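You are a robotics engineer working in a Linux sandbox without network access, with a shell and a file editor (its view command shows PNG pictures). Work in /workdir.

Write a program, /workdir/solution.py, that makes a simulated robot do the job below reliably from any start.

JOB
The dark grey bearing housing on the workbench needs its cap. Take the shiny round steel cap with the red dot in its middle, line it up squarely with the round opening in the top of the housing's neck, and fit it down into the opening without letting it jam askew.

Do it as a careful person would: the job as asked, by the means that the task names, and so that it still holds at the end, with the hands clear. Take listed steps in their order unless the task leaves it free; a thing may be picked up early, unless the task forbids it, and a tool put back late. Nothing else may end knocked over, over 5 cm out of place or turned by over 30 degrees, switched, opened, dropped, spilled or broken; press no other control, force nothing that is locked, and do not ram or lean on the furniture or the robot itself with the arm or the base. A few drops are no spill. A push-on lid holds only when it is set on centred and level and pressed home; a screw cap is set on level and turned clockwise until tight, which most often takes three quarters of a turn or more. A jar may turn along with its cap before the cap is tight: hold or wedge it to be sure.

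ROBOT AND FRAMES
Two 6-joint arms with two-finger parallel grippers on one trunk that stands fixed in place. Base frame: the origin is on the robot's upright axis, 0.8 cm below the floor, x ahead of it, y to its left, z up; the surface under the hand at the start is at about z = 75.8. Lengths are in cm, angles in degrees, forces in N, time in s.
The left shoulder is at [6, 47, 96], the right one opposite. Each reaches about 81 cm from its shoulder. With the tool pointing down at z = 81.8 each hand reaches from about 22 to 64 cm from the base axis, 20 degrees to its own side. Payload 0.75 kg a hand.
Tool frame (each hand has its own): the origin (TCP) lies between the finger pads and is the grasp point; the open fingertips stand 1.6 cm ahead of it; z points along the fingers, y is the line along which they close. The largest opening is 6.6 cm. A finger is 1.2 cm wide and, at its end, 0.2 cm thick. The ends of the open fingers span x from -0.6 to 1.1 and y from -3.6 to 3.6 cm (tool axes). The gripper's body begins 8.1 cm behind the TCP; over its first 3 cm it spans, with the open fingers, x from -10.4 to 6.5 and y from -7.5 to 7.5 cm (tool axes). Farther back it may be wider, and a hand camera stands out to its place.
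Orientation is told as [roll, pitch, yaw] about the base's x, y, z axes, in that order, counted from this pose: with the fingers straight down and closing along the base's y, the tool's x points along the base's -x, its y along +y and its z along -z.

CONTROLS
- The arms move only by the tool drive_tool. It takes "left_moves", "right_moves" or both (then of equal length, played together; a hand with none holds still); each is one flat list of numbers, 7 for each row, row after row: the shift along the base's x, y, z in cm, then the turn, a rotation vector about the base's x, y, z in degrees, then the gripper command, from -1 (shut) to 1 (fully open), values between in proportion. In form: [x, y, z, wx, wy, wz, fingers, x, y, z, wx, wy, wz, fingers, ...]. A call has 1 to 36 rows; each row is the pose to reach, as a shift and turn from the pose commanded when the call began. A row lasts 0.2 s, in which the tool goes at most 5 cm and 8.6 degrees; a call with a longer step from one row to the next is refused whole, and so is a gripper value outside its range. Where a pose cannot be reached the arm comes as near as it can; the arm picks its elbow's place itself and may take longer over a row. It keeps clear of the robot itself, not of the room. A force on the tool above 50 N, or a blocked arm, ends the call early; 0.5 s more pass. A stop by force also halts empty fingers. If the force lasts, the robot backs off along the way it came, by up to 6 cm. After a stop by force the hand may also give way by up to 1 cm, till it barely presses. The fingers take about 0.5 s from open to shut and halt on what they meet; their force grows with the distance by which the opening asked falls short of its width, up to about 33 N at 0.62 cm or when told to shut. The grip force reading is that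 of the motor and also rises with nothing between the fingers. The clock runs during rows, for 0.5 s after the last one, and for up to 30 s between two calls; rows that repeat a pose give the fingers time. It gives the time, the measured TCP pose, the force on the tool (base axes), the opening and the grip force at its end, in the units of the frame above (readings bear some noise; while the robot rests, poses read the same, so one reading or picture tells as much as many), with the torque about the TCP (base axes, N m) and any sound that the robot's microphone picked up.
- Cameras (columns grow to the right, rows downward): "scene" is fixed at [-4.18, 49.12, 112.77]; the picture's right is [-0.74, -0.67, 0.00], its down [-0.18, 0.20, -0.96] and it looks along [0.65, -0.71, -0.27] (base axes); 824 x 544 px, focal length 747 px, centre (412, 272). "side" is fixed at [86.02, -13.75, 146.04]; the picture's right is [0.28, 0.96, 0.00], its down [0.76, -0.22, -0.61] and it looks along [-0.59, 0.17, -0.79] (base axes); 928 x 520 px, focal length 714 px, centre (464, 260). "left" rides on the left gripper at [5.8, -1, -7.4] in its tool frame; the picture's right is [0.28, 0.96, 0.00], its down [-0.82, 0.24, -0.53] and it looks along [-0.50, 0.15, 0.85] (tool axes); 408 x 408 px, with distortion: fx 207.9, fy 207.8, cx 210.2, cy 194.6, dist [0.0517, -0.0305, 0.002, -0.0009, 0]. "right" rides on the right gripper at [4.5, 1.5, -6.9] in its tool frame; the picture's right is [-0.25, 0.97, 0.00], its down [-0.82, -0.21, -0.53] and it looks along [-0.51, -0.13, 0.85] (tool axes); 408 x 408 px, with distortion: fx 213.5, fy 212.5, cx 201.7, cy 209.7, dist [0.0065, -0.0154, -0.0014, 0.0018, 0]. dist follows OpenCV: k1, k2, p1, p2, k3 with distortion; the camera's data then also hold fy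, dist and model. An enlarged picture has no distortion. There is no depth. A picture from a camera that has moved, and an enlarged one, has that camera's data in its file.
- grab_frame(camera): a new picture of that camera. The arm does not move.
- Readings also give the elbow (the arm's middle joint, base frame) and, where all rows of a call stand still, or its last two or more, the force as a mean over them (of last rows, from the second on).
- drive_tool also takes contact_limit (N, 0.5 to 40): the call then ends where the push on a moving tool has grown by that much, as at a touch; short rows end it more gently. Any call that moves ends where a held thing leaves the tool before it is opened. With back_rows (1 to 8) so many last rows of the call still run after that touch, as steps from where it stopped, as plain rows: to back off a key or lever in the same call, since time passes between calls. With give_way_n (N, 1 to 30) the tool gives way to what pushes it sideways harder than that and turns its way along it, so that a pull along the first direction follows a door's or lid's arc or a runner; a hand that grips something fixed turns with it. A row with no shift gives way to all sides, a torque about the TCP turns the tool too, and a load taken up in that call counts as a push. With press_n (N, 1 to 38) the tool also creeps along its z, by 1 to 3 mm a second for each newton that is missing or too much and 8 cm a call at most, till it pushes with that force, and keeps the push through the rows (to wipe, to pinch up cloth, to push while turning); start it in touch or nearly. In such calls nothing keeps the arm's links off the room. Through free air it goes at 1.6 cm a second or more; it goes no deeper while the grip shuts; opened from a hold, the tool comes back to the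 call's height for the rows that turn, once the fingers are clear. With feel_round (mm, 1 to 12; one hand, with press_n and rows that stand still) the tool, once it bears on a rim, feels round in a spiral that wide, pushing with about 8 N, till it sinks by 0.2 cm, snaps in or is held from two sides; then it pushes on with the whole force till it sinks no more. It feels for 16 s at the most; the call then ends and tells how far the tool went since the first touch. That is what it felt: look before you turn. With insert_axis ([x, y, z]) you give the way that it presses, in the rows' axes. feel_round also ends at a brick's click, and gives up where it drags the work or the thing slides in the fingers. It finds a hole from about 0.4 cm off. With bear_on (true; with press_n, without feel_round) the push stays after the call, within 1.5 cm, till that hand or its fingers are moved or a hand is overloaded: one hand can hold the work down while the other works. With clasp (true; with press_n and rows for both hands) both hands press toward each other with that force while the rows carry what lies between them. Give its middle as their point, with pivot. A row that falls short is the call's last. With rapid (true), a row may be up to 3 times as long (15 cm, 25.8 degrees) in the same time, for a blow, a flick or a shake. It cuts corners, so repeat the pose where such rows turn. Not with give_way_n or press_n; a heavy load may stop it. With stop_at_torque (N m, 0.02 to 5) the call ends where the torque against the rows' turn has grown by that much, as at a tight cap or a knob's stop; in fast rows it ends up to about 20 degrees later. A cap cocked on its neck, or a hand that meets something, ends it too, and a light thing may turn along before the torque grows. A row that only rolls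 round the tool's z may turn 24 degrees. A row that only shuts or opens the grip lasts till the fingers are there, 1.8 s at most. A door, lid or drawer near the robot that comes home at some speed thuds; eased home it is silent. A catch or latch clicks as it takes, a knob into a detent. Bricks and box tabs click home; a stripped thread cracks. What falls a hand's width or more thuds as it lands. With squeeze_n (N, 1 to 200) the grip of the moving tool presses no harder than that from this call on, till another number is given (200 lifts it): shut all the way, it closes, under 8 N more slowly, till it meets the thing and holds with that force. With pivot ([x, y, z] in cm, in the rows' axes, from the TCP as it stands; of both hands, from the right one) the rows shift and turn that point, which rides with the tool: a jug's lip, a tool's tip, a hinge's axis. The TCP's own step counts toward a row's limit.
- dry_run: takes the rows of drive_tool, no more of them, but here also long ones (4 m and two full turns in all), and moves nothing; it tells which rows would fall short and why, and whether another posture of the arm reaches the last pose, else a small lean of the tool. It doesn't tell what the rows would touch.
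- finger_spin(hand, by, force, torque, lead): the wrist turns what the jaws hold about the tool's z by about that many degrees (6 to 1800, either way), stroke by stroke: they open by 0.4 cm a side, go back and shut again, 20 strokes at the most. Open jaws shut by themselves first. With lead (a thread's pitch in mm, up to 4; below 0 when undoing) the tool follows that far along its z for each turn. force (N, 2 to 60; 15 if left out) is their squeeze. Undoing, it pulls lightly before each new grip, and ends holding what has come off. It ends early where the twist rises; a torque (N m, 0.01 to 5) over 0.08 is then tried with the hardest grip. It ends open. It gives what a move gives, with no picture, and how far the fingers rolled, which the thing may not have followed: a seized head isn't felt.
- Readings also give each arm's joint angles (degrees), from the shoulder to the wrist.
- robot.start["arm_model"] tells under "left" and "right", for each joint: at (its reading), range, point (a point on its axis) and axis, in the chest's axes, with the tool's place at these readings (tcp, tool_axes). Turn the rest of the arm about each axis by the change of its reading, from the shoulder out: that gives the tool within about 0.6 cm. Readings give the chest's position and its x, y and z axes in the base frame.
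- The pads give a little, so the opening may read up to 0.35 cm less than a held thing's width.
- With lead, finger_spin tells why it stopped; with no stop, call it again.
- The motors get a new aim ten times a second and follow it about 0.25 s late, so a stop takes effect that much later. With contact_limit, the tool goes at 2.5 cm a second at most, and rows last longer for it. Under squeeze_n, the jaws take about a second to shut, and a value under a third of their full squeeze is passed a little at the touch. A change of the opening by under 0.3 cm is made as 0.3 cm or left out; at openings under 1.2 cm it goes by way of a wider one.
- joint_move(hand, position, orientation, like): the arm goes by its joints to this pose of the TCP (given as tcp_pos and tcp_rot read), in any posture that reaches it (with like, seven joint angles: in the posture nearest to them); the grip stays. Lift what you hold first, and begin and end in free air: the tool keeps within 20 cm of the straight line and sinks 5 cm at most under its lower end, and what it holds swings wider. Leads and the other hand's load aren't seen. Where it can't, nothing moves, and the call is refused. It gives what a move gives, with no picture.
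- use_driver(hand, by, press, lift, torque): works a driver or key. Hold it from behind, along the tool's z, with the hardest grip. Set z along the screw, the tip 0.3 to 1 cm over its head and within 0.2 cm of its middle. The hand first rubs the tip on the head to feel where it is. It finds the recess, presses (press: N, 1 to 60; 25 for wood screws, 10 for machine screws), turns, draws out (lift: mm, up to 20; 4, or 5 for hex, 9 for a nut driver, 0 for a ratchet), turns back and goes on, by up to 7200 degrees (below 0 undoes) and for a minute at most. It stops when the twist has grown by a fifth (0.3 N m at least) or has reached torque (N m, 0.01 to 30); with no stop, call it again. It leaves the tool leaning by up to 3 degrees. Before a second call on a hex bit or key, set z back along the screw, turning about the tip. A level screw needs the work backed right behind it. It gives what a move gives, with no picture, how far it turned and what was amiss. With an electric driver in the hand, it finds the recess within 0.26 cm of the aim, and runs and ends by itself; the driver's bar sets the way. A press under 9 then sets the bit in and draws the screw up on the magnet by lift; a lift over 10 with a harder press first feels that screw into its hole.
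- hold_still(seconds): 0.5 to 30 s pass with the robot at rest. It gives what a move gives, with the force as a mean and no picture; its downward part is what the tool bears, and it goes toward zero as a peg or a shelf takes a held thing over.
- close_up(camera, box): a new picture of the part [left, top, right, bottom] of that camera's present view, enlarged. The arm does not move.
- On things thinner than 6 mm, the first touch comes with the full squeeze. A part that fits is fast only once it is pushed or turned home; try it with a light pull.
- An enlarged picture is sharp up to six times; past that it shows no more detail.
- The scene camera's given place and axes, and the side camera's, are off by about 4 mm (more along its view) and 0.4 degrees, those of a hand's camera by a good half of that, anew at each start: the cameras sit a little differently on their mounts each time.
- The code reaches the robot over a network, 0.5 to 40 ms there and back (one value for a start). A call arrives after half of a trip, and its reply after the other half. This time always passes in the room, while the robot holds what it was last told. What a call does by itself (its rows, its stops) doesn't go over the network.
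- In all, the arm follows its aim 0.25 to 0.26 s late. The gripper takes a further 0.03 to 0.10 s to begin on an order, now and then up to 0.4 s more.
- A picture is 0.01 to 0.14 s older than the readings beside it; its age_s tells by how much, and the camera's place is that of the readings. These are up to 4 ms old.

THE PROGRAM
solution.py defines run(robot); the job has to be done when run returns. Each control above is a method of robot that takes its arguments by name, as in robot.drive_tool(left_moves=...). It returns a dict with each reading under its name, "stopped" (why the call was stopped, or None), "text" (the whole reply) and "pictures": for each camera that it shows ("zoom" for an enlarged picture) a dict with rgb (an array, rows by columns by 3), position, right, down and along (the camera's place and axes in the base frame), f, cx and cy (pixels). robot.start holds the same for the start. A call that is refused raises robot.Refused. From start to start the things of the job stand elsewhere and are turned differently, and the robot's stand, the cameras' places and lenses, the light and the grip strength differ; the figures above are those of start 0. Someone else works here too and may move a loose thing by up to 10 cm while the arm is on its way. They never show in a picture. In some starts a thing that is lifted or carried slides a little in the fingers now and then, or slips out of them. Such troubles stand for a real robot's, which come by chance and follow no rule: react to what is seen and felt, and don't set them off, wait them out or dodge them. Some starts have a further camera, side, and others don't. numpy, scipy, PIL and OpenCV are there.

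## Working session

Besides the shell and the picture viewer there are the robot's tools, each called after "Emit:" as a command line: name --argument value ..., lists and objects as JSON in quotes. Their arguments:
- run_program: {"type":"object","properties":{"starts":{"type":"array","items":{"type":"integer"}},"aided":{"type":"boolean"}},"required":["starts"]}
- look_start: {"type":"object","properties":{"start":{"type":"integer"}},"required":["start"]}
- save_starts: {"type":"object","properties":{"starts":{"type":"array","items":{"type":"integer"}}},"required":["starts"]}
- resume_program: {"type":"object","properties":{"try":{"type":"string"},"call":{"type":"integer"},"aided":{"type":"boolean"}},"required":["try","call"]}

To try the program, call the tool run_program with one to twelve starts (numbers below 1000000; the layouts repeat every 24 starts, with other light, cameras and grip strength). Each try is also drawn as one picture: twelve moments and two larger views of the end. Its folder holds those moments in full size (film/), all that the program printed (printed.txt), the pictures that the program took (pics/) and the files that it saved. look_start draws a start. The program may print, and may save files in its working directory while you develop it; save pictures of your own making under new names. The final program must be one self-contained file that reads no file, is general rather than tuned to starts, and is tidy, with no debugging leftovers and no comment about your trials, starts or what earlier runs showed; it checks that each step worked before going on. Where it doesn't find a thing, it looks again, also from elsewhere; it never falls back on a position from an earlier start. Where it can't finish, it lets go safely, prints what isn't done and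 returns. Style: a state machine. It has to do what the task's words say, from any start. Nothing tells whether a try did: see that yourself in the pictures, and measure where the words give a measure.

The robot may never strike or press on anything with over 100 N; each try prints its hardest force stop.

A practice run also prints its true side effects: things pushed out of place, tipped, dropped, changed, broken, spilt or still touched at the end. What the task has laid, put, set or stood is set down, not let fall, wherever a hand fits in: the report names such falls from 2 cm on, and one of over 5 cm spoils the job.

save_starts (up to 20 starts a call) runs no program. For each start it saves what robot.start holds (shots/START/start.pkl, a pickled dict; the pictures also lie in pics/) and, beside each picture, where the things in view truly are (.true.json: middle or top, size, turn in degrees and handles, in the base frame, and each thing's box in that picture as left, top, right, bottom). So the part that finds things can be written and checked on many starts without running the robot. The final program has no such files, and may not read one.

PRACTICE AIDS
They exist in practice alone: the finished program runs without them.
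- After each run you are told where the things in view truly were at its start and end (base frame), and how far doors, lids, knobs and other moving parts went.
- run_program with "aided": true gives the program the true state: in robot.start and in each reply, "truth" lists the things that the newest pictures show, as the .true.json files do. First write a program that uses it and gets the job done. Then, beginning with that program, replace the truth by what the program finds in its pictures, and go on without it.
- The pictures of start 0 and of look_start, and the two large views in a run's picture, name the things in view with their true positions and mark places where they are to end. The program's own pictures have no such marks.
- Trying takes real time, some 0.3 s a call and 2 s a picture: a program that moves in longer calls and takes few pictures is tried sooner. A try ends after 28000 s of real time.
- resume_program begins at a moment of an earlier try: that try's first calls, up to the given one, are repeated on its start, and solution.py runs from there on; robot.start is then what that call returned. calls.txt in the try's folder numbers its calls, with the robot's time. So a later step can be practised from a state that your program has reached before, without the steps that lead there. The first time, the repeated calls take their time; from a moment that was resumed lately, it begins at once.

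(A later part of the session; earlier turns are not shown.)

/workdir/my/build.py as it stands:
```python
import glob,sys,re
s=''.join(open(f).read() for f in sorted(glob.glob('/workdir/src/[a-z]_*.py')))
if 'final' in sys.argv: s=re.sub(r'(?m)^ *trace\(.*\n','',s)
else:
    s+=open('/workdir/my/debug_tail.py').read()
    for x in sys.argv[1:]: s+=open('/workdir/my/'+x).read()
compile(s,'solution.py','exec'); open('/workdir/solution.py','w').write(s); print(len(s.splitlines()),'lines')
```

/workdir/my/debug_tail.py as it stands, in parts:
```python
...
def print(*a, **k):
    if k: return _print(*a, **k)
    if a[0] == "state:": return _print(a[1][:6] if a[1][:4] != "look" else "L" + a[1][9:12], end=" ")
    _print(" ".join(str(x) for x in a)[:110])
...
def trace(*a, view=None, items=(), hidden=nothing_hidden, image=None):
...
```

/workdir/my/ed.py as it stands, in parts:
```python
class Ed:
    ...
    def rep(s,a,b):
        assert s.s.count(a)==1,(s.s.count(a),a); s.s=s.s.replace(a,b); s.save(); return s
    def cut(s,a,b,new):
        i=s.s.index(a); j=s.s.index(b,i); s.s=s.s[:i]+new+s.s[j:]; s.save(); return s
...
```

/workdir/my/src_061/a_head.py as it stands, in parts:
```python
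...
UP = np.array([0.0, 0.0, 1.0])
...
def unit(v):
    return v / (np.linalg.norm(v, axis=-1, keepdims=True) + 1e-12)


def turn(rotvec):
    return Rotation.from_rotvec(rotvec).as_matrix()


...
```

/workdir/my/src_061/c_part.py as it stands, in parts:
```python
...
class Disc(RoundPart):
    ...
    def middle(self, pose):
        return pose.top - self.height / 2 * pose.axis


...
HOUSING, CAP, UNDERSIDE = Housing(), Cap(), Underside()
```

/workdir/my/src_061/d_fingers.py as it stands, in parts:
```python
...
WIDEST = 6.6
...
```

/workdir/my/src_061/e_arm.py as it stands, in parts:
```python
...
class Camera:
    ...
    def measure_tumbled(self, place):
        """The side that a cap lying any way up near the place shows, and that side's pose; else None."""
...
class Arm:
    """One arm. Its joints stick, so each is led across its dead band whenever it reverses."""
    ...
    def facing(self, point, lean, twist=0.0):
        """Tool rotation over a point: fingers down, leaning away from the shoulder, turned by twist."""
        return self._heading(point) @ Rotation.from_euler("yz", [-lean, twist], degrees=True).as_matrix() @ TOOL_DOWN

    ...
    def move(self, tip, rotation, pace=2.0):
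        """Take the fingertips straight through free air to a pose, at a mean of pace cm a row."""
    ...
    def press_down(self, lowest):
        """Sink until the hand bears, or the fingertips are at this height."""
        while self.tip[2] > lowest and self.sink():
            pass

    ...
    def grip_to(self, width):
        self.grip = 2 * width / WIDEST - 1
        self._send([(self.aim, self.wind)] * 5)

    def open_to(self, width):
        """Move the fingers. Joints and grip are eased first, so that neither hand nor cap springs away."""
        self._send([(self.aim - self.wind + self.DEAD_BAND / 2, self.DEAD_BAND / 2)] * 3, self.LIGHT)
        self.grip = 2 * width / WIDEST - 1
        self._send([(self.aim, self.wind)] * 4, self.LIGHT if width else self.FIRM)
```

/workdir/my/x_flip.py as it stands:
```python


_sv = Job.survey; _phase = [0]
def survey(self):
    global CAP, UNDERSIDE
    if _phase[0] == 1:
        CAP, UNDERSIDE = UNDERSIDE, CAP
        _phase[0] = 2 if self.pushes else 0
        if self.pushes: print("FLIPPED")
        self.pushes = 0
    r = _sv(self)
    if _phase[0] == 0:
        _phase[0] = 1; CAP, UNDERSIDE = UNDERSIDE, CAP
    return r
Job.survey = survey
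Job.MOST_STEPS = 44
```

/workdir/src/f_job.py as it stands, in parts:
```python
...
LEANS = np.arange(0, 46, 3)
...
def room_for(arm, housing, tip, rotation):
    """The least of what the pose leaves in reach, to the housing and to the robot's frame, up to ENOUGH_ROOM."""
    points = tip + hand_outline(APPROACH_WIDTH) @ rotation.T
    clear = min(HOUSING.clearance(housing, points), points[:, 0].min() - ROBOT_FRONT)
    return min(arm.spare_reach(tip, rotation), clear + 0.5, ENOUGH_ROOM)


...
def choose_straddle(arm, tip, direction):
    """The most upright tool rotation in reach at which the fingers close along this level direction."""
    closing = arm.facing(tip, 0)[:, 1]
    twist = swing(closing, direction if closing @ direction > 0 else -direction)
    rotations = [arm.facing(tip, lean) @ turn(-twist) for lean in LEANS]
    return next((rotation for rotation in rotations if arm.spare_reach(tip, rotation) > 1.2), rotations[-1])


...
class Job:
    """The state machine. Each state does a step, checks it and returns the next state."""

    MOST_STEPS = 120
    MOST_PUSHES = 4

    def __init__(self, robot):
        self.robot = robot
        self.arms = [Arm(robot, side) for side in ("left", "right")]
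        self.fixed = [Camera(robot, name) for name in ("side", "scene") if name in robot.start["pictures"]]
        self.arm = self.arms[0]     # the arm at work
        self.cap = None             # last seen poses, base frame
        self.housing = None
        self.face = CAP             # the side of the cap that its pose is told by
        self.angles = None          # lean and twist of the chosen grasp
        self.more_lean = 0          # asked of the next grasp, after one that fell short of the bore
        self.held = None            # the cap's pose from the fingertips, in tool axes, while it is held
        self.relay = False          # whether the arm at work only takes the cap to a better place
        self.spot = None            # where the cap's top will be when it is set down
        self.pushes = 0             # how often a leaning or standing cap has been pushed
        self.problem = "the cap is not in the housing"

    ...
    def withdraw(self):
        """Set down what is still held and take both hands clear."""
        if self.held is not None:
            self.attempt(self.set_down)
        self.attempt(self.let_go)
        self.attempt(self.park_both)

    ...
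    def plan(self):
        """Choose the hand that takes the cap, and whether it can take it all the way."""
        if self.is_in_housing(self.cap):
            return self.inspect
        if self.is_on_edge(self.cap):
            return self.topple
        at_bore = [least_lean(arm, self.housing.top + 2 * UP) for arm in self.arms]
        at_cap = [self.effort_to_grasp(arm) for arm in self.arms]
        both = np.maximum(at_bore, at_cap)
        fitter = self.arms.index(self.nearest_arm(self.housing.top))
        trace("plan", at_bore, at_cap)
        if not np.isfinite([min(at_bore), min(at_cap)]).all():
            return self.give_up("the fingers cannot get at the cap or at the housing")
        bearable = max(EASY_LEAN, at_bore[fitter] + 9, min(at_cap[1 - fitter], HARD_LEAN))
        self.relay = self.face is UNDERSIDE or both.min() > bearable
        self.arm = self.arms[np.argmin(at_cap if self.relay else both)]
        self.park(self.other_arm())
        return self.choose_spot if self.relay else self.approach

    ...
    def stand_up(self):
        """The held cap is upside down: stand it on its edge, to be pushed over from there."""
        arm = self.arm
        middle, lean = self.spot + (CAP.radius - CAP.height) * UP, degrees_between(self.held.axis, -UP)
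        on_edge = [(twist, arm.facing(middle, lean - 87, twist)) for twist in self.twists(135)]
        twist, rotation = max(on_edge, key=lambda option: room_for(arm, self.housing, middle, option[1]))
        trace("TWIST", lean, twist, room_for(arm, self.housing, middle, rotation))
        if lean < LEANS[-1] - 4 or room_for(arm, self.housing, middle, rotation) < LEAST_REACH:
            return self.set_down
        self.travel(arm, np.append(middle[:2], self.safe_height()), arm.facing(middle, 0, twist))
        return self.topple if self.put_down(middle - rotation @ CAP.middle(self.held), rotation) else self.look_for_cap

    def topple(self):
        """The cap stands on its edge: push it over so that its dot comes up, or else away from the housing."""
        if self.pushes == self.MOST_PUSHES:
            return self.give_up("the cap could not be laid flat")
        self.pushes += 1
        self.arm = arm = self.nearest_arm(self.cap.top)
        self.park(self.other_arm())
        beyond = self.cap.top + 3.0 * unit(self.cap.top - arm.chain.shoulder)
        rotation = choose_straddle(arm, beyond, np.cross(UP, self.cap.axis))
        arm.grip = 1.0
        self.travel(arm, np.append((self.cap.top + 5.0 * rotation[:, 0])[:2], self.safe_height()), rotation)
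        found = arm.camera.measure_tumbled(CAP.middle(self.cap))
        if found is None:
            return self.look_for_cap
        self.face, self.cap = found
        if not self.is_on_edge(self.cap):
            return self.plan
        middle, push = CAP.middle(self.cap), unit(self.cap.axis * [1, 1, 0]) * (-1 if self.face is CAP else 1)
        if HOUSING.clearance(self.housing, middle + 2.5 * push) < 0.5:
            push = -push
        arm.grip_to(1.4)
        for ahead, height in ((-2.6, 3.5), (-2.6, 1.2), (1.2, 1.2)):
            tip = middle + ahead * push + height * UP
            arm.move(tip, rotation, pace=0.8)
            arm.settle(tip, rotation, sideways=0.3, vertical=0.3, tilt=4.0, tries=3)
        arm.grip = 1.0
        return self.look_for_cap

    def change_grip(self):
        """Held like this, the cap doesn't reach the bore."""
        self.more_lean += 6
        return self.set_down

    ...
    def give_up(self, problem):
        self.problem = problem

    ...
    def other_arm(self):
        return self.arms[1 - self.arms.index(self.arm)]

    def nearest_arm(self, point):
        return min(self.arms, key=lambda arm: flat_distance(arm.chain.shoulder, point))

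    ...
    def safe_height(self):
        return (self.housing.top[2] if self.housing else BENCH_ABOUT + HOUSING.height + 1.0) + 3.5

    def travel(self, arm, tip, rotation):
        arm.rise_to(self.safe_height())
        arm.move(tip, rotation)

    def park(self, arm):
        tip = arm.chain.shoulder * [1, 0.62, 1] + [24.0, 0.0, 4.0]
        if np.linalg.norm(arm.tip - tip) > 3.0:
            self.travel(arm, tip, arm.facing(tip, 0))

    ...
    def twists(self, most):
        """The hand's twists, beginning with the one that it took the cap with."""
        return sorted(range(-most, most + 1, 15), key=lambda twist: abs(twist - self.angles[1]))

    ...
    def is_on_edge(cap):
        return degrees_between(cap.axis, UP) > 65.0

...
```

Emit:
run_program --starts '[162,163,164,165,166,167,168,169,170,171,172,173]'

```text
start 162: the program ran to its end; ended at 284 s after 334 calls; force stops 0; side effects: none; picture: runs/061_start162/film.png
truly, at the start (base frame, cm): steel cap middle [44.4, -1.6, 75.5], turned 95.0 degrees; bearing housing bore top [44.2, 17.0, 76.4], turned 88.0 degrees; bearing housing middle [44.2, 17.0, 78.5], turned 88.0 degrees; combination pliers middle [54.9, 8.9, 75.6], turned 83.0 degrees; combination pliers handle middle [56.7, 8.8, 75.6], turned to 0.0 degrees (shut 0.0, open 32.0); steel hammer middle [50.5, 40.1, 76.4], turned 92.0 degrees; bent washer middle [62.6, 37.7, 75.1], turned 139.0 degrees; bent washer's raised half middle [63.6, 36.8, 75.1], turned to 0.0 degrees (shut 0.0, open 30.0); tied copper hank middle [67.5, 26.4, 75.9], turned -33.0 degrees; tied copper hank middle [67.3, 3.2, 76.2], turned 99.0 degrees; long screwdriver middle [49.4, -28.5, 75.8], turned 110.0 degrees; copper scrap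 tray middle [72.0, -3.7, 77.6], turned 89.0 degrees
truly, at the end (base frame, cm): steel cap middle [44.2, 17.0, 77.1], turned 105.0 degrees; bearing housing bore top [44.1, 17.0, 76.4], turned 87.0 degrees; bearing housing middle [44.1, 17.0, 78.5], turned 87.0 degrees; long screwdriver middle [49.4, -28.5, 75.8], turned 110.0 degrees; steel hammer middle [50.5, 40.1, 76.4], turned 92.0 degrees; combination pliers middle [54.9, 8.9, 75.6], turned 83.0 degrees; combination pliers handle middle [56.7, 8.8, 75.6], turned to 0.0 degrees (shut 0.0, open 32.0); bent washer middle [62.6, 37.7, 75.1], turned 139.0 degrees; bent washer's raised half middle [63.6, 36.8, 75.1], turned to 0.0 degrees (shut 0.0, open 30.0); tied copper hank middle [67.5, 26.4, 75.9], turned -33.0 degrees
truly, parts that move: combination pliers handle turns from 0 (shut) to 32 (open) degrees: 0 at the start, 0 to 0 on the way, 0 at the end; bent washer's raised half turns from 0 (shut) to 30 (open) degrees: 0 at the start, 0 to 0 on the way, 0 at the end
state: survey
state: plan
state: approach
state: grasp
state: carry
state: line_up
state: insert
state: recover
state: carry
state: line_up
state: insert
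state: recover
state: carry
state: line_up
state: insert
state: release
state: inspect
Done: the cap lies level at the bottom of the bore.

start 163: the program ran to its end; ended at 150 s after 152 calls; force stops 0; side effects: none; picture: runs/061_start163/film.png
truly, at the start (base frame, cm): steel cap middle [52.4, -3.2, 76.2], turned 89.0 degrees; bearing housing middle [51.1, 16.8, 79.2], turned 93.0 degrees; combination pliers middle [63.2, 12.4, 76.3], turned 60.0 degrees; combination pliers handle middle [64.8, 11.6, 76.3], turned to 0.0 degrees (shut 0.0, open 32.0); bent washer's raised half middle [69.2, 28.0, 75.9], turned to 0.0 degrees (shut 0.0, open 30.0); bent washer middle [69.2, 29.3, 75.9], turned 91.0 degrees; steel hammer middle [61.1, 37.5, 77.2], turned 84.0 degrees
truly, at the end (base frame, cm): steel cap middle [51.2, 16.9, 77.8], turned 125.0 degrees; bearing housing bore top [51.1, 16.9, 77.2], turned 93.0 degrees; bearing housing middle [51.1, 16.9, 79.2], turned 93.0 degrees; steel hammer middle [61.1, 37.5, 77.2], turned 84.0 degrees; long screwdriver middle [60.2, -36.5, 76.6], turned 119.0 degrees
truly, parts that move: combination pliers handle turns from 0 (shut) to 32 (open) degrees: 0 at the start, 0 to 0 on the way, 0 at the end; bent washer's raised half turns from 0 (shut) to 30 (open) degrees: 0 at the start, 0 to 0 on the way, 0 at the end
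state: survey
state: plan
state: choose_spot
state: approach
state: grasp
state: set_down
state: plan
state: approach
state: grasp
state: carry
state: line_up
state: insert
state: release
state: inspect
Done: the cap lies level at the bottom of the bore.

start 164: the program ran to its end; ended at 104 s after 102 calls; force stops 0; side effects: none; picture: runs/061_start164/film.png
truly, at the start (base frame, cm): steel cap middle [35.8, -11.2, 76.1], turned 94.0 degrees; bearing housing bore top [33.0, 8.8, 77.1], turned 93.0 degrees; bearing housing middle [33.0, 8.8, 79.1], turned 93.0 degrees; combination pliers middle [44.8, -2.0, 76.2], turned 98.0 degrees; combination pliers handle middle [46.5, -1.6, 76.2], turned to 0.0 degrees (shut 0.0, open 32.0); bent washer's raised half middle [50.9, 29.8, 75.7], turned to 0.0 degrees (shut 0.0, open 30.0); bent washer middle [50.0, 30.8, 75.7], turned 131.0 degrees; tied copper hank middle [61.5, 18.0, 76.7], turned 109.0 degrees; steel hammer middle [39.8, 34.9, 77.0], turned 109.0 degrees; tied copper hank middle [59.0, -5.1, 77.0], turned 104.0 degrees; long screwdriver middle [43.5, -36.5, 76.5], turned 84.0 degrees; copper scrap tray middle [64.6, -11.3, 78.2], turned 94.0 degrees
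truly, at the end (base frame, cm): steel cap middle [33.0, 8.8, 77.7], turned 116.0 degrees; bearing housing bore top [33.0, 8.8, 77.1], turned 93.0 degrees; steel hammer middle [39.8, 34.9, 77.0], turned 109.0 degrees; bearing housing middle [33.0, 8.8, 79.1], turned 93.0 degrees; long screwdriver middle [43.5, -36.5, 76.5], turned 84.0 degrees; bent washer middle [50.0, 30.8, 75.7], turned 131.0 degrees; bent washer's raised half middle [50.9, 29.8, 75.7], turned to 0.0 degrees (shut 0.0, open 30.0); combination pliers middle [44.8, -2.0, 76.2], turned 98.0 degrees; combination pliers handle middle [46.5, -1.6, 76.2], turned to 0.0 degrees (shut 0.0, open 32.0); tied copper hank middle [61.5, 18.0, 76.7], turned 109.0 degrees; scrap scale tare button middle [56.3, -51.3, 77.4], slid to -0.0 (shut 0.0, open 0.2)
truly, parts that move: combination pliers handle turns from 0 (shut) to 32 (open) degrees: 0 at the start, 0 to 0 on the way, 0 at the end; bent washer's raised half turns from 0 (shut) to 30 (open) degrees: 0 at the start, 0 to 0 on the way, 0 at the end; scrap scale tare button slides from 0 (shut) to 2 (open) mm: -0 at the start, -0 to -0 on the way, -0 at the end
state: survey
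state: plan
state: approach
state: grasp
state: carry
state: line_up
state: insert
state: release
state: inspect
Done: the cap lies level at the bottom of the bore.

start 165: the program ran to its end; ended at 104 s after 87 calls; force stops 0; side effects: none; picture: runs/061_start165/film.png
truly, at the start (base frame, cm): steel cap middle [47.4, -19.7, 75.0], turned 88.0 degrees; long screwdriver middle [51.1, -46.2, 75.4], turned 93.0 degrees; bearing housing middle [47.2, 1.8, 78.0], turned 91.0 degrees; combination pliers middle [60.7, -6.7, 75.1], turned 90.0 degrees; tied copper hank middle [71.9, -15.4, 75.8], turned 96.0 degrees; copper scrap tray middle [76.2, -23.1, 77.1], turned 86.0 degrees; combination pliers handle middle [62.5, -6.6, 75.1], turned to 0.0 degrees (shut 0.0, open 32.0); tied copper hank middle [79.5, -31.8, 75.8], turned 161.0 degrees; scrap scale middle [74.3, -56.7, 75.3], turned -123.0 degrees; long steel drift middle [87.6, -32.9, 80.3], turned 86.0 degrees
truly, at the end (base frame, cm): steel cap middle [47.1, 1.7, 76.6], turned 87.0 degrees; bearing housing bore top [47.1, 1.7, 75.9], turned 91.0 degrees; steel hammer middle [58.5, 18.7, 75.8], turned 97.0 degrees; bearing housing middle [47.1, 1.7, 78.0], turned 91.0 degrees; long screwdriver middle [51.1, -46.2, 75.4], turned 93.0 degrees
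truly, parts that move: combination pliers handle turns from 0 (shut) to 32 (open) degrees: 0 at the start, 0 to 0 on the way, 0 at the end; bent washer's raised half turns from 0 (shut) to 30 (open) degrees: 0 at the start, 0 to 0 on the way, 0 at the end
state: survey
state: plan
state: approach
state: grasp
state: carry
state: line_up
state: insert
state: release
state: inspect
Done: the cap lies level at the bottom of the bore.

start 166: the program ran to its end; ended at 645 s after 395 calls; force stops 0; side effects: none; picture: runs/061_start166/film.png
truly, at the start (base frame, cm): steel cap middle [49.1, -15.4, 75.6], turned 90.0 degrees; bearing housing middle [44.2, 4.7, 78.6], turned 89.0 degrees; combination pliers middle [55.0, 0.5, 75.7], turned 74.0 degrees; combination pliers handle middle [56.8, 0.1, 75.7], turned to 0.0 degrees (shut 0.0, open 32.0); long screwdriver middle [59.6, -40.6, 76.0], turned 94.0 degrees; steel hammer middle [54.8, 24.1, 76.5], turned 90.0 degrees; bent washer middle [62.8, 17.8, 75.3], turned 140.0 degrees; tied copper hank middle [70.4, -10.8, 76.5], turned 101.0 degrees; bent washer's raised half middle [63.8, 16.9, 75.3], turned to 0.0 degrees (shut 0.0, open 30.0); copper scrap tray middle [75.6, -17.1, 77.7], turned 91.0 degrees; tied copper hank middle [69.4, 11.9, 76.2], turned 86.0 degrees; tied copper hank middle [79.8, -24.4, 76.5], turned 166.0 degrees
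truly, at the end (base frame, cm): steel cap middle [39.1, -12.3, 77.0], turned 53.0 degrees; steel hammer middle [54.8, 24.1, 76.5], turned 90.0 degrees; bearing housing middle [44.2, 4.7, 78.6], turned 89.0 degrees; bent washer middle [62.8, 17.8, 75.3], turned 140.0 degrees; long screwdriver middle [59.6, -40.6, 76.0], turned 94.0 degrees
truly, parts that move: combination pliers handle turns from 0 (shut) to 32 (open) degrees: 0 at the start, 0 to 0 on the way, 0 at the end; bent washer's raised half turns from 0 (shut) to 30 (open) degrees: 0 at the start, 0 to 0 on the way, 0 at the end
state: survey
state: plan
state: choose_spot
state: approach
state: look_for_cap
state: survey
state: plan
state: choose_spot
state: approach
state: grasp
state: set_down
interrupted: stopped in row 11 (right hand): the held thing left the tool; the commanded pose is now the measured one
state: recover
state: look_for_cap
state: survey
state: inspect
state: search_bench
state: plan
state: choose_spot
state: approach
state: grasp
state: stand_up
interrupted: stopped in row 6 (right hand): the held thing left the tool; the commanded pose is now the measured one
state: recover
state: look_for_cap
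state: survey
state: inspect
state: search_bench
state: plan
state: choose_spot
state: approach
state: grasp
state: stand_up
interrupted: stopped in row 7 (right hand): the held thing left the tool; the commanded pose is now the measured one
state: recover
state: look_for_cap
state: survey
state: inspect
state: search_bench
state: plan
state: choose_spot
state: approach
state: grasp
state: stand_up
state: topple
state: look_for_cap
state: survey
state: inspect
state: search_bench
state: plan
state: topple
state: look_for_cap
state: survey
state: inspect
state: search_bench
state: plan
state: topple
state: look_for_cap
state: survey
state: inspect
state: search_bench
state: plan
state: topple
state: look_for_cap
state: survey
state: plan
state: approach
state: look_for_cap
state: survey
state: inspect
state: search_bench
state: plan
state: topple
NOT DONE: the cap could not be laid flat.

start 167: the program ran to its end; ended at 159 s after 138 calls; force stops 0; side effects: none; picture: runs/061_start167/film.png
truly, at the start (base frame, cm): steel cap middle [51.1, -15.5, 76.1], turned 95.0 degrees; bearing housing middle [49.1, 4.1, 79.1], turned 89.0 degrees; steel hammer middle [51.6, 26.4, 77.1], turned 106.0 degrees; combination pliers middle [61.9, -1.6, 76.3], turned 96.0 degrees; combination pliers handle middle [63.7, -1.2, 76.3], turned to 0.0 degrees (shut 0.0, open 32.0); bent washer middle [68.2, 21.9, 75.8], turned 134.0 degrees; bent washer's raised half middle [69.2, 21.0, 75.8], turned to 0.0 degrees (shut 0.0, open 30.0)
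truly, at the end (base frame, cm): steel cap middle [49.0, 4.2, 77.7], turned 133.0 degrees; bearing housing bore top [49.0, 4.2, 77.1], turned 89.0 degrees; steel hammer middle [51.6, 26.4, 77.1], turned 106.0 degrees; bearing housing middle [49.0, 4.2, 79.1], turned 89.0 degrees
truly, parts that move: combination pliers handle turns from 0 (shut) to 32 (open) degrees: 0 at the start, 0 to 0 on the way, 0 at the end; bent washer's raised half turns from 0 (shut) to 30 (open) degrees: 0 at the start, 0 to 0 on the way, 0 at the end
state: survey
state: plan
state: choose_spot
state: approach
state: grasp
state: set_down
state: plan
state: approach
state: grasp
state: carry
state: line_up
state: insert
state: release
state: inspect
Done: the cap lies level at the bottom of the bore.

start 168: the program ran to its end; ended at 168 s after 156 calls; force stops 0; side effects: none; picture: runs/061_start168/film.png
truly, at the start (base frame, cm): steel cap middle [55.5, -8.8, 76.4], turned 96.0 degrees; bearing housing bore top [51.3, 10.2, 77.3], turned 93.0 degrees; bearing housing middle [51.3, 10.2, 79.4], turned 93.0 degrees
truly, at the end (base frame, cm): steel cap middle [51.3, 10.2, 78.0], turned 133.0 degrees; bearing housing bore top [51.3, 10.2, 77.3], turned 93.0 degrees; bearing housing middle [51.3, 10.2, 79.4], turned 93.0 degrees; steel hammer middle [56.3, 35.5, 77.3], turned 92.0 degrees; bent washer middle [63.2, 25.3, 76.0], turned 144.0 degrees; long screwdriver middle [62.6, -34.3, 76.8], turned 89.0 degrees; bent washer's raised half middle [64.3, 24.6, 76.0], turned to 0.0 degrees (shut 0.0, open 30.0)
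truly, parts that move: bent washer's raised half turns from 0 (shut) to 30 (open) degrees: 0 at the start, 0 to 0 on the way, 0 at the end; combination pliers handle turns from 0 (shut) to 32 (open) degrees: 0 at the start, 0 to 0 on the way, 0 at the end; scrap scale tare button slides from 0 (shut) to 2 (open) mm: -0 at the start, -0 to -0 on the way, -0 at the end
state: survey
state: plan
state: choose_spot
state: approach
state: grasp
state: set_down
state: plan
state: approach
state: grasp
state: carry
state: line_up
state: insert
state: release
state: inspect
Done: the cap lies level at the bottom of the bore.

start 169: the program ran to its end; ended at 132 s after 112 calls; force stops 0; side effects: none; picture: runs/061_start169/film.png
truly, at the start (base frame, cm): steel cap middle [43.4, -13.4, 76.4], turned 90.0 degrees; bearing housing bore top [41.3, 5.9, 77.3], turned 88.0 degrees; bearing housing middle [41.3, 5.9, 79.4], turned 88.0 degrees; combination pliers middle [53.7, -0.8, 76.5], turned 94.0 degrees; combination pliers handle middle [55.5, -0.6, 76.5], turned to 0.0 degrees (shut 0.0, open 32.0)
truly, at the end (base frame, cm): steel cap middle [41.2, 5.9, 78.0], turned 176.0 degrees; bearing housing bore top [41.3, 5.9, 77.3], turned 88.0 degrees; bearing housing middle [41.3, 5.9, 79.4], turned 88.0 degrees; steel hammer middle [47.5, 34.5, 77.2], turned 53.0 degrees; long screwdriver middle [56.1, -37.9, 76.7], turned 93.0 degrees; combination pliers middle [53.7, -0.8, 76.5], turned 94.0 degrees
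truly, parts that move: combination pliers handle turns from 0 (shut) to 32 (open) degrees: 0 at the start, 0 to 0 on the way, 0 at the end; bent washer's raised half turns from 0 (shut) to 30 (open) degrees: 0 at the start, 0 to 0 on the way, 0 at the end
state: survey
state: plan
state: choose_spot
state: approach
state: grasp
state: set_down
state: plan
state: approach
state: grasp
state: carry
state: line_up
state: insert
state: release
state: inspect
Done: the cap lies level at the bottom of the bore.

start 170: the program ran to its end; ended at 250 s after 278 calls; force stops 0; side effects: none; picture: runs/061_start170/film.png
truly, at the start (base frame, cm): steel cap middle [48.2, -8.8, 75.4], turned 88.0 degrees; bearing housing bore top [47.8, 9.4, 76.3], turned 86.0 degrees; bearing housing middle [47.8, 9.4, 78.4], turned 86.0 degrees; steel hammer middle [54.0, 33.6, 76.2], turned 51.0 degrees; bent washer's raised half middle [66.3, 26.6, 75.0], turned to 0.0 degrees (shut 0.0, open 30.0); tied copper hank middle [67.0, 16.1, 75.9], turned -86.0 degrees; bent washer middle [67.2, 27.5, 75.0], turned 44.0 degrees; combination pliers middle [59.5, 2.8, 75.5], turned 92.0 degrees; combination pliers handle middle [61.3, 3.0, 75.5], turned to 0.0 degrees (shut 0.0, open 32.0); long screwdriver middle [58.9, -33.4, 75.8], turned 91.0 degrees; tied copper hank middle [71.0, -5.7, 76.3], turned 98.0 degrees; copper scrap tray middle [75.6, -13.0, 77.7], turned 88.0 degrees
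truly, at the end (base frame, cm): steel cap middle [47.8, 9.4, 77.0], turned 124.0 degrees; bearing housing bore top [47.8, 9.4, 76.3], turned 86.0 degrees; bearing housing middle [47.8, 9.4, 78.4], turned 86.0 degrees; steel hammer middle [54.0, 33.6, 76.2], turned 51.0 degrees; long screwdriver middle [58.9, -33.4, 75.8], turned 91.0 degrees
truly, parts that move: bent washer's raised half turns from 0 (shut) to 30 (open) degrees: 0 at the start, 0 to 0 on the way, 0 at the end; combination pliers handle turns from 0 (shut) to 32 (open) degrees: 0 at the start, 0 to 0 on the way, 0 at the end
state: survey
state: plan
state: choose_spot
state: approach
state: grasp
state: set_down
state: plan
state: approach
state: grasp
state: carry
state: look_for_housing
state: carry
state: line_up
state: insert
state: line_up
state: insert
state: release
state: inspect
Done: the cap lies level at the bottom of the bore.

start 171: the program ran to its end; ended at 106 s after 92 calls; force stops 0; side effects: none; picture: runs/061_start171/film.png
truly, at the start (base frame, cm): steel cap middle [47.0, -5.6, 75.1], turned 92.0 degrees; bearing housing bore top [47.4, 14.8, 76.1], turned 89.0 degrees; bearing housing middle [47.4, 14.8, 78.1], turned 89.0 degrees; combination pliers middle [56.6, 4.7, 75.2], turned 82.0 degrees; combination pliers handle middle [58.4, 4.6, 75.2], turned to 0.0 degrees (shut 0.0, open 32.0); steel hammer middle [57.0, 38.9, 76.0], turned 102.0 degrees; bent washer middle [66.6, 31.6, 74.8], turned 130.0 degrees; bent washer's raised half middle [67.4, 30.5, 74.8], turned to 0.0 degrees (shut 0.0, open 30.0); tied copper hank middle [70.7, 22.6, 75.6], turned 83.0 degrees
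truly, at the end (base frame, cm): steel cap middle [47.3, 14.8, 76.7], turned 123.0 degrees; bearing housing bore top [47.4, 14.8, 76.1], turned 89.0 degrees; bearing housing middle [47.4, 14.8, 78.1], turned 89.0 degrees; long screwdriver middle [56.5, -29.8, 75.5], turned 90.0 degrees; steel hammer middle [57.0, 38.9, 76.0], turned 102.0 degrees; combination pliers middle [56.6, 4.7, 75.2], turned 82.0 degrees
truly, parts that move: combination pliers handle turns from 0 (shut) to 32 (open) degrees: 0 at the start, 0 to 0 on the way, 0 at the end; bent washer's raised half turns from 0 (shut) to 30 (open) degrees: 0 at the start, 0 to 0 on the way, 0 at the end
state: survey
state: plan
state: choose_spot
state: approach
state: grasp
state: set_down
state: plan
state: approach
state: grasp
state: carry
state: line_up
state: insert
state: release
state: inspect
Done: the cap lies level at the bottom of the bore.

start 172: the program ran to its end; ended at 93 s after 92 calls; force stops 0; side effects: none; picture: runs/061_start172/film.png
truly, at the start (base frame, cm): steel cap middle [40.9, -1.8, 76.0], turned 82.0 degrees; bearing housing bore top [40.2, 16.7, 76.9], turned 84.0 degrees; bearing housing middle [40.2, 16.7, 79.0], turned 84.0 degrees; combination pliers middle [53.3, 10.4, 76.1], turned 91.0 degrees; combination pliers handle middle [55.1, 10.5, 76.1], turned to 0.0 degrees (shut 0.0, open 32.0); bent washer middle [51.6, 32.1, 75.6], turned 128.0 degrees; bent washer's raised half middle [52.5, 31.0, 75.6], turned to 0.0 degrees (shut 0.0, open 30.0); tied copper hank middle [64.1, 2.1, 76.9], turned 97.0 degrees; copper scrap tray middle [68.5, -5.1, 78.2], turned 87.0 degrees; tied copper hank middle [61.1, 24.8, 76.6], turned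 98.0 degrees
truly, at the end (base frame, cm): steel cap middle [40.1, 16.8, 77.6], turned 86.0 degrees; bearing housing bore top [40.2, 16.7, 76.9], turned 84.0 degrees; bearing housing middle [40.2, 16.7, 79.0], turned 84.0 degrees; bent washer middle [51.6, 32.1, 75.6], turned 128.0 degrees; bent washer's raised half middle [52.5, 31.0, 75.6], turned to 0.0 degrees (shut 0.0, open 30.0); long screwdriver middle [48.0, -33.2, 76.4], turned 119.0 degrees; combination pliers middle [53.3, 10.4, 76.1], turned 91.0 degrees; combination pliers handle middle [55.1, 10.5, 76.1], turned to 0.0 degrees (shut 0.0, open 32.0); tied copper hank middle [61.1, 24.8, 76.6], turned 98.0 degrees; steel hammer middle [57.1, 43.8, 76.8], turned 125.0 degrees; scrap scale tare button middle [60.2, -38.7, 77.3], slid to -0.0 (shut 0.0, open 0.2)
truly, parts that move: combination pliers handle turns from 0 (shut) to 32 (open) degrees: 0 at the start, 0 to 0 on the way, 0 at the end; bent washer's raised half turns from 0 (shut) to 30 (open) degrees: 0 at the start, 0 to 0 on the way, 0 at the end; scrap scale tare button slides from 0 (shut) to 2 (open) mm: -0 at the start, -0 to -0 on the way, -0 at the end
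state: survey
state: plan
state: approach
state: grasp
state: carry
state: line_up
state: insert
state: release
state: inspect
Done: the cap lies level at the bottom of the bore.

start 173: the program ran to its end; ended at 145 s after 137 calls; force stops 0; side effects: none; picture: runs/061_start173/film.png
truly, at the start (base frame, cm): steel cap middle [38.1, -8.9, 76.1], turned 96.0 degrees; bearing housing bore top [33.9, 11.4, 77.1], turned 88.0 degrees; bearing housing middle [33.9, 11.4, 79.1], turned 88.0 degrees; combination pliers middle [45.2, 2.1, 76.3], turned 88.0 degrees; combination pliers handle middle [47.0, 2.1, 76.3], turned to 0.0 degrees (shut 0.0, open 32.0); bent washer's raised half middle [51.3, 28.8, 75.8], turned to 0.0 degrees (shut 0.0, open 30.0); bent washer middle [52.2, 29.8, 75.8], turned 48.0 degrees; tied copper hank middle [58.8, -2.3, 76.9], turned 104.0 degrees; tied copper hank middle [61.2, 17.5, 76.6], turned 148.0 degrees; steel hammer middle [36.9, 34.5, 77.0], turned 70.0 degrees; copper scrap tray middle [63.9, -8.6, 78.4], turned 94.0 degrees; long screwdriver middle [44.7, -33.6, 76.5], turned 109.0 degrees; tied copper hank middle [68.1, -16.0, 76.9], turned 169.0 degrees
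truly, at the end (base frame, cm): steel cap middle [33.8, 11.5, 77.7], turned 128.0 degrees; bearing housing bore top [33.9, 11.5, 77.1], turned 88.0 degrees; bearing housing middle [33.9, 11.5, 79.1], turned 88.0 degrees; steel hammer middle [36.9, 34.5, 77.0], turned 70.0 degrees; long screwdriver middle [44.7, -33.6, 76.5], turned 109.0 degrees; bent washer's raised half middle [51.3, 28.8, 75.8], turned to 0.0 degrees (shut 0.0, open 30.0); bent washer middle [52.2, 29.8, 75.8], turned 48.0 degrees; scrap scale tare button middle [57.0, -42.5, 77.5], slid to -0.0 (shut 0.0, open 0.2); combination pliers middle [45.2, 2.1, 76.3], turned 88.0 degrees; combination pliers handle middle [47.0, 2.1, 76.3], turned to 0.0 degrees (shut 0.0, open 32.0); tied copper hank middle [61.2, 17.5, 76.6], turned 148.0 degrees
truly, parts that move: combination pliers handle turns from 0 (shut) to 32 (open) degrees: 0 at the start, 0 to 0 on the way, 0 at the end; bent washer's raised half turns from 0 (shut) to 30 (open) degrees: 0 at the start, 0 to 0 on the way, 0 at the end; scrap scale tare button slides from 0 (shut) to 2 (open) mm: -0 at the start, -0 to -0 on the way, -0 at the end
state: survey
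state: plan
state: choose_spot
state: approach
state: look_for_cap
state: survey
state: plan
state: choose_spot
state: approach
state: grasp
state: set_down
state: plan
state: approach
state: grasp
state: carry
state: line_up
state: insert
state: release
state: inspect
Done: the cap lies level at the bottom of the bore.
```

```bash
cd /workdir && cp solution.py my/solution_061.py && python3 - <<'E'
import itertools
L=[l.split() for l in open('runs/061_start166/calls.txt') if l[0].isdigit()]
out=[]
for k,g in itertools.groupby(L,lambda l:l[3][0]=='d'):
    g=list(g); out.append('%s%s+%d@%d'%('D' if k else 'p',g[0][0],len(g),float(g[0][1])))
print(' '.join(out[-42:]))
E
ls runs/061_start166/film | tr '\n' ' '
```

```text
D194+1@283 p195+1@283 D196+2@284 p198+1@285 D199+2@286 p201+1@288 D202+4@290 p206+1@302 D207+18@303 p225+1@322 D226+5@337 p231+21@345 D252+2@359 p254+3@366 D257+1@379 p258+2@379 D260+1@407 p261+1@407 D262+5@422 p267+21@429 D288+3@437 p291+3@451 D294+1@463 p295+2@463 D297+1@490 p298+1@490 D299+5@506 p304+21@514 D325+3@522 p328+3@536 D331+1@548 p332+2@548 D334+1@576 p335+1@576 D336+5@591 p341+21@599 D362+3@606 p365+24@617 D389+1@632 p390+3@632 D393+1@645 p394+2@645
00_0s.png 01_26s.png 02_49s.png 03_79s.png 04_134s.png 05_169s.png 06_220s.png 07_287s.png 08_348s.png 09_463s.png 10_549s.png 11_645s.png 
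```

```bash
cd /workdir && cat my/x_resume.py; cat > my/x_top.py <<'E'


_run = Job.run
def jrun(self):
    for arm in self.arms: arm.aim = arm.joints_read.copy()
    _run(self)
Job.run = jrun
_settle = Arm.settle
def settle(self, *a, **k):
    r = _settle(self, *a, **k)
    if k.get("tries") == 3:
        T = {t["name"]: t for t in self.robot.grab_frame(camera=self.side)["truth"] if "centre" in t}.get("steel cap", {})
        trace("TOP", self.tip, self.width, T.get("centre"), T.get("tilt"))
    return r
Arm.settle = settle
Job.MOST_STEPS = 6
E
python3 my/build.py x_top.py
```

```text
def run(robot):
    import glob
    scene = robot.grab_frame(camera="scene")["pictures"]["scene"]["position"]
    starts = [pickle.load(open("/workdir/shots/%d/start.pkl" % n, "rb")) for n in (118, 19, 10, 20, 1, 5, 127)]
    class Proxy:
        start = dict(min(starts, key=lambda s: np.linalg.norm(np.subtract(s["pictures"]["scene"]["position"], scene))), truth=[])
        def __getattr__(self, n): return getattr(robot, n)
    job = Job(Proxy())
    r = robot.hold_still(seconds=0.5)
    for arm in job.arms:
        arm._take(r); arm.aim = arm._joints(); arm.free_lag = arm._lag(); arm.grip = min(1, 2 * arm.width / WIDEST - 1)
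    job.housing = job.find(HOUSING); _s = job.survey
    def first(): job.survey = _s; return job.inspect
    job.survey = first
    job.MOST_STEPS = 24
    job.run()
1518 lines
```

Emit:
resume_program --try "061_start166" --call 294 --aided true

```text
start 166: the program crashed; ended at 463 s after 0 calls; force stops 0; side effects: none; picture: runs/062_start166/film.png
truly, at the start (base frame, cm): steel cap middle [49.1, -15.4, 75.6], turned 90.0 degrees; bearing housing middle [44.2, 4.7, 78.6], turned 89.0 degrees; combination pliers middle [55.0, 0.5, 75.7], turned 74.0 degrees; combination pliers handle middle [56.8, 0.1, 75.7], turned to 0.0 degrees (shut 0.0, open 32.0); long screwdriver middle [59.6, -40.6, 76.0], turned 94.0 degrees; steel hammer middle [54.8, 24.1, 76.5], turned 90.0 degrees; bent washer middle [62.8, 17.8, 75.3], turned 140.0 degrees; tied copper hank middle [70.4, -10.8, 76.5], turned 101.0 degrees; bent washer's raised half middle [63.8, 16.9, 75.3], turned to 0.0 degrees (shut 0.0, open 30.0); copper scrap tray middle [75.6, -17.1, 77.7], turned 91.0 degrees; tied copper hank middle [69.4, 11.9, 76.2], turned 86.0 degrees; tied copper hank middle [79.8, -24.4, 76.5], turned 166.0 degrees
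truly, at the end (base frame, cm): steel cap middle [35.5, -9.5, 77.0], turned 56.0 degrees; steel hammer middle [54.8, 24.1, 76.5], turned 90.0 degrees; bearing housing middle [44.2, 4.7, 78.6], turned 89.0 degrees; bent washer middle [62.8, 17.8, 75.3], turned 140.0 degrees; long screwdriver middle [59.6, -40.6, 76.0], turned 94.0 degrees
truly, parts that move: combination pliers handle turns from 0 (shut) to 32 (open) degrees: 0 at the start, 0 to 0 on the way, 0 at the end; bent washer's raised half turns from 0 (shut) to 30 (open) degrees: 0 at the start, 0 to 0 on the way, 0 at the end
Traceback (most recent call last):
  File "solution.py", line 1464, in run
    Job(robot).run()
    ~~~^^^^^^^
  File "solution.py", line 919, in __init__
    self.arms = [Arm(robot, side) for side in ("left", "right")]
                 ~~~^^^^^^^^^^^^^
  File "solution.py", line 617, in __init__
    self.camera = HandCamera(self)
                  ~~~~~~~~~~^^^^^^
  File "solution.py", line 516, in __init__
    super().__init__(arm.robot, arm.side)
    ~~~~~~~~~~~~~~~~^^^^^^^^^^^^^^^^^^^^^
  File "solution.py", line 445, in __init__
    self.whole = View(robot.start["pictures"][name])
                      ~~~~~~~~~~~~~~~~~~~~~~~^^^^^^
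KeyError: 'left'
```

Emit:
save_starts --starts '[166]'

```text
shots/166: start.pkl, pics/000_scene.true.json, pics/000_right.true.json, pics/000_left.true.json, pics/000_side.true.json
```

```bash
cd /workdir && sed -i 's/(118, 19, 10, 20, 1, 5, 127)/(166,)/; s/job.MOST_STEPS = 24/job.MOST_STEPS = 5/' my/x_resume.py && python3 - <<'E'
s=open('/workdir/my/x_top.py').read()
open('/workdir/my/x_top.py','w').write('\n\n'+s[s.index('_settle = Arm'):].replace('Job.MOST_STEPS = 6\n',''))
E
python3 my/build.py x_top.py x_resume.py
```

```text
1530 lines
```

Emit:
resume_program --try "061_start166" --call 294 --aided true

```text
start 166: the program ran to its end; ended at 543 s after 23 calls; force stops 0; side effects: none; picture: runs/064_start166/film.png
truly, at the start (base frame, cm): steel cap middle [49.1, -15.4, 75.6], turned 90.0 degrees; bearing housing middle [44.2, 4.7, 78.6], turned 89.0 degrees; combination pliers middle [55.0, 0.5, 75.7], turned 74.0 degrees; combination pliers handle middle [56.8, 0.1, 75.7], turned to 0.0 degrees (shut 0.0, open 32.0); long screwdriver middle [59.6, -40.6, 76.0], turned 94.0 degrees; steel hammer middle [54.8, 24.1, 76.5], turned 90.0 degrees; bent washer middle [62.8, 17.8, 75.3], turned 140.0 degrees; tied copper hank middle [70.4, -10.8, 76.5], turned 101.0 degrees; bent washer's raised half middle [63.8, 16.9, 75.3], turned to 0.0 degrees (shut 0.0, open 30.0); copper scrap tray middle [75.6, -17.1, 77.7], turned 91.0 degrees; tied copper hank middle [69.4, 11.9, 76.2], turned 86.0 degrees; tied copper hank middle [79.8, -24.4, 76.5], turned 166.0 degrees
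truly, at the end (base frame, cm): steel cap middle [37.3, -10.9, 77.0], turned 54.0 degrees; bearing housing bore top [44.2, 4.7, 76.6], turned 89.0 degrees; steel hammer middle [54.8, 24.1, 76.5], turned 90.0 degrees; bearing housing middle [44.2, 4.7, 78.6], turned 89.0 degrees; bent washer middle [62.8, 17.8, 75.3], turned 140.0 degrees; long screwdriver middle [59.6, -40.6, 76.0], turned 94.0 degrees
truly, parts that move: combination pliers handle turns from 0 (shut) to 32 (open) degrees: 0 at the start, 0 to 0 on the way, 0 at the end; bent washer's raised half turns from 0 (shut) to 30 (open) degrees: 0 at the start, 0 to 0 on the way, 0 at the end
first inspec search plan topple NOT DONE: the cap is not in the housing.
```

```bash
cd /workdir && sed -n '/STATE topple/,$p' runs/063_start166/log.txt | grep -v nudge | cut -c1-170 | head -14
```

```text
sed: can't read runs/063_start166/log.txt: No such file or directory
```

```bash
cd /workdir && sed -n '/STATE topple/,$p' runs/064_start166/log.txt | grep -v nudge | cut -c1-170 | head -12
```

```text
484.9 STATE topple 
512.8 move right [32.65 -7.04 85.12] [-0.45 -0.82 -0.44] [-2.5  -0.13  0.1 ] -1.49 
512.8 tumbled right cap [36.3  -9.5  77.31] [34.53 -9.28 77.31] P([34.99 -9.62 76.76] [-0.822  0.57   0.016] s0.70) 41.91 #7
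530.8 move right [33.35 -8.48 80.25] [0.11 0.27 0.21] [ 0.41 -0.28 -0.07] -1.30 
530.8 TOP [33.45 -8.21 80.47] 1.41 (35.50 -9.50 77.00) 90 
532.6 move right [33.35 -8.48 77.95] [ 0.02 -0.09 -0.02] [ 0.17 -0.11 -0.07] -1.30 
532.6 TOP [33.37 -8.57 77.94] 1.41 (35.50 -9.50 77.00) 90 
534.5 move right [ 36.47 -10.65  77.95] [-0.22 -0.15 -0.17] [-0.11  0.19  0.03] -1.47 
534.5 TOP [ 36.25 -10.79  77.79] 1.41 (37.30 -10.90 77.00) 90 
536.3 move right [ 36.25 -10.79  85.12] [ 0.01  0.   -0.16] [-0.25  0.17  0.  ] -1.71 
543.0 move right [ 30.   -29.14 100.01] [0.26 0.2  1.18] [ 2.28 -1.04  0.67] -0.24 
```

```bash
cd /workdir/my && python3 - <<'E'
from ed import Ed
e=Ed('f_job.py')
e.cut('    def topple(self):','    def change_grip(self):','''    def straddle(self):
        """The cap stands on its edge: see which side has the dot, and take it by its faces."""
        if self.rescues == self.MOST_RESCUES:
            return self.give_up("the cap could not be laid flat")
        self.rescues += 1
        self.arm = arm = self.nearest_arm(self.cap.top)
        self.park(self.other_arm())
        beyond = self.cap.top + 3.0 * unit(self.cap.top - arm.chain.shoulder)
        rotation = choose_straddle(arm, beyond, np.cross(UP, self.cap.axis))
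        arm.grip = 1.0
        self.travel(arm, np.append((self.cap.top + 5.0 * rotation[:, 0])[:2], self.safe_height()), rotation)
        found = arm.camera.measure_tumbled(CAP.middle(self.cap))
        if found is None:
            return self.look_for_cap
        self.face, self.cap = found
        if not self.is_on_edge(self.cap):
            return self.plan
        rotation = choose_straddle(arm, self.cap.top, unit(self.cap.axis * [1, 1, 0]))
        arm.grip_to(4.5)
        for height in (5.0, 1.0):
            tip = CAP.middle(self.cap) + height * UP
            arm.move(tip, rotation, pace=0.8)
            arm.settle(tip, rotation, sideways=0.3, vertical=0.2, tilt=4.0, tries=3)
        arm.open_to(0.0)
        if arm.width > CAP.height / 2:
            return self.tip_over
        arm.grip_to(WIDEST)
        return self.look_for_cap

    def tip_over(self):
        """Lean the cap past its balance with the dot upward, and let it lie down."""
        arm = self.arm
        dot_side = np.sign(self.cap.axis @ arm.rotation[:, 1]) * (1 if self.face is CAP else -1)
        tip, roll = arm.tip + 0.5 * UP, turn(np.radians([-30.0 * dot_side, 0.0, 0.0]))
        leaning = [arm.facing(tip, lean, twist) @ roll for lean in LEANS for twist in self.twists(135)]
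        arm.move(tip, max(leaning, key=lambda rotation: room_for(arm, self.housing, tip, rotation)))
        arm.press_down(tip[2] - 0.8)
        arm.open_to(WIDEST)
        return self.look_for_cap

''')
e.s=e.s.replace('self.topple','self.straddle').replace('MOST_PUSHES = 4','MOST_RESCUES = 6').replace('MOST_PUSHES','MOST_RESCUES').replace('self.pushes','self.rescues')
e.rep("self.rescues = 0             # how often a leaning or standing cap has been pushed","self.rescues = 0            # how often a leaning or standing cap had to be laid flat")
e.rep("self.angles = None          # lean","self.angles = (0, 0)        # lean")
e.rep("to be pushed over from there","to be tipped over from there")
e.rep('''        if self.held is not None:
            self.held = None
            self.arm.open_to(2 * CAP.radius + 1.0)
''','''        if self.held is not None or self.arm.width < CAP.radius:
            self.held = None
            self.arm.open_to(2 * CAP.radius + 1.0)
''')
E
cd /workdir; sed -i 's/job.MOST_STEPS = 5/job.MOST_STEPS = 30/' my/x_resume.py; python3 my/build.py x_top.py x_resume.py
```

```text
1542 lines
```

Emit:
resume_program --try "061_start166" --call 294 --aided true

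```text
start 166: the program ran to its end; ended at 696 s after 182 calls; force stops 0; side effects: none; picture: runs/065_start166/film.png
truly, at the start (base frame, cm): steel cap middle [49.1, -15.4, 75.6], turned 90.0 degrees; bearing housing middle [44.2, 4.7, 78.6], turned 89.0 degrees; combination pliers middle [55.0, 0.5, 75.7], turned 74.0 degrees; combination pliers handle middle [56.8, 0.1, 75.7], turned to 0.0 degrees (shut 0.0, open 32.0); long screwdriver middle [59.6, -40.6, 76.0], turned 94.0 degrees; steel hammer middle [54.8, 24.1, 76.5], turned 90.0 degrees; bent washer middle [62.8, 17.8, 75.3], turned 140.0 degrees; tied copper hank middle [70.4, -10.8, 76.5], turned 101.0 degrees; bent washer's raised half middle [63.8, 16.9, 75.3], turned to 0.0 degrees (shut 0.0, open 30.0); copper scrap tray middle [75.6, -17.1, 77.7], turned 91.0 degrees; tied copper hank middle [69.4, 11.9, 76.2], turned 86.0 degrees; tied copper hank middle [79.8, -24.4, 76.5], turned 166.0 degrees
truly, at the end (base frame, cm): steel cap middle [44.2, 4.7, 77.2], turned 34.0 degrees; bearing housing bore top [44.2, 4.7, 76.6], turned 89.0 degrees; steel hammer middle [54.8, 24.1, 76.5], turned 90.0 degrees; bearing housing middle [44.2, 4.7, 78.6], turned 89.0 degrees; bent washer middle [62.8, 17.8, 75.3], turned 140.0 degrees; long screwdriver middle [59.6, -40.6, 76.0], turned 94.0 degrees
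truly, parts that move: combination pliers handle turns from 0 (shut) to 32 (open) degrees: 0 at the start, 0 to 0 on the way, 0 at the end; bent washer's raised half turns from 0 (shut) to 30 (open) degrees: 0 at the start, 0 to 0 on the way, 0 at the end
first inspec search plan stradd tip_ov Lcap survey plan choose approa grasp set_do plan approa grasp carry line_u insert releas inspec Done: the cap lies level at the bottom of the bore.
```

```bash
cd /workdir/my && python3 - <<'E'
from ed import Ed
Ed('f_job.py').rep('''        if arm.width > CAP.height / 2:
            return self.tip_over
        arm.grip_to(WIDEST)
        return self.look_for_cap
''','''        return self.tip_over if arm.width > CAP.height / 2 else self.look_for_cap
''')
E
sed -i 's/self.pushes/self.rescues/g; s/= 44/= 60/' x_flip.py; cd /workdir; cp -r src my/src_065; python3 my/build.py x_flip.py
```

```text
1527 lines
```

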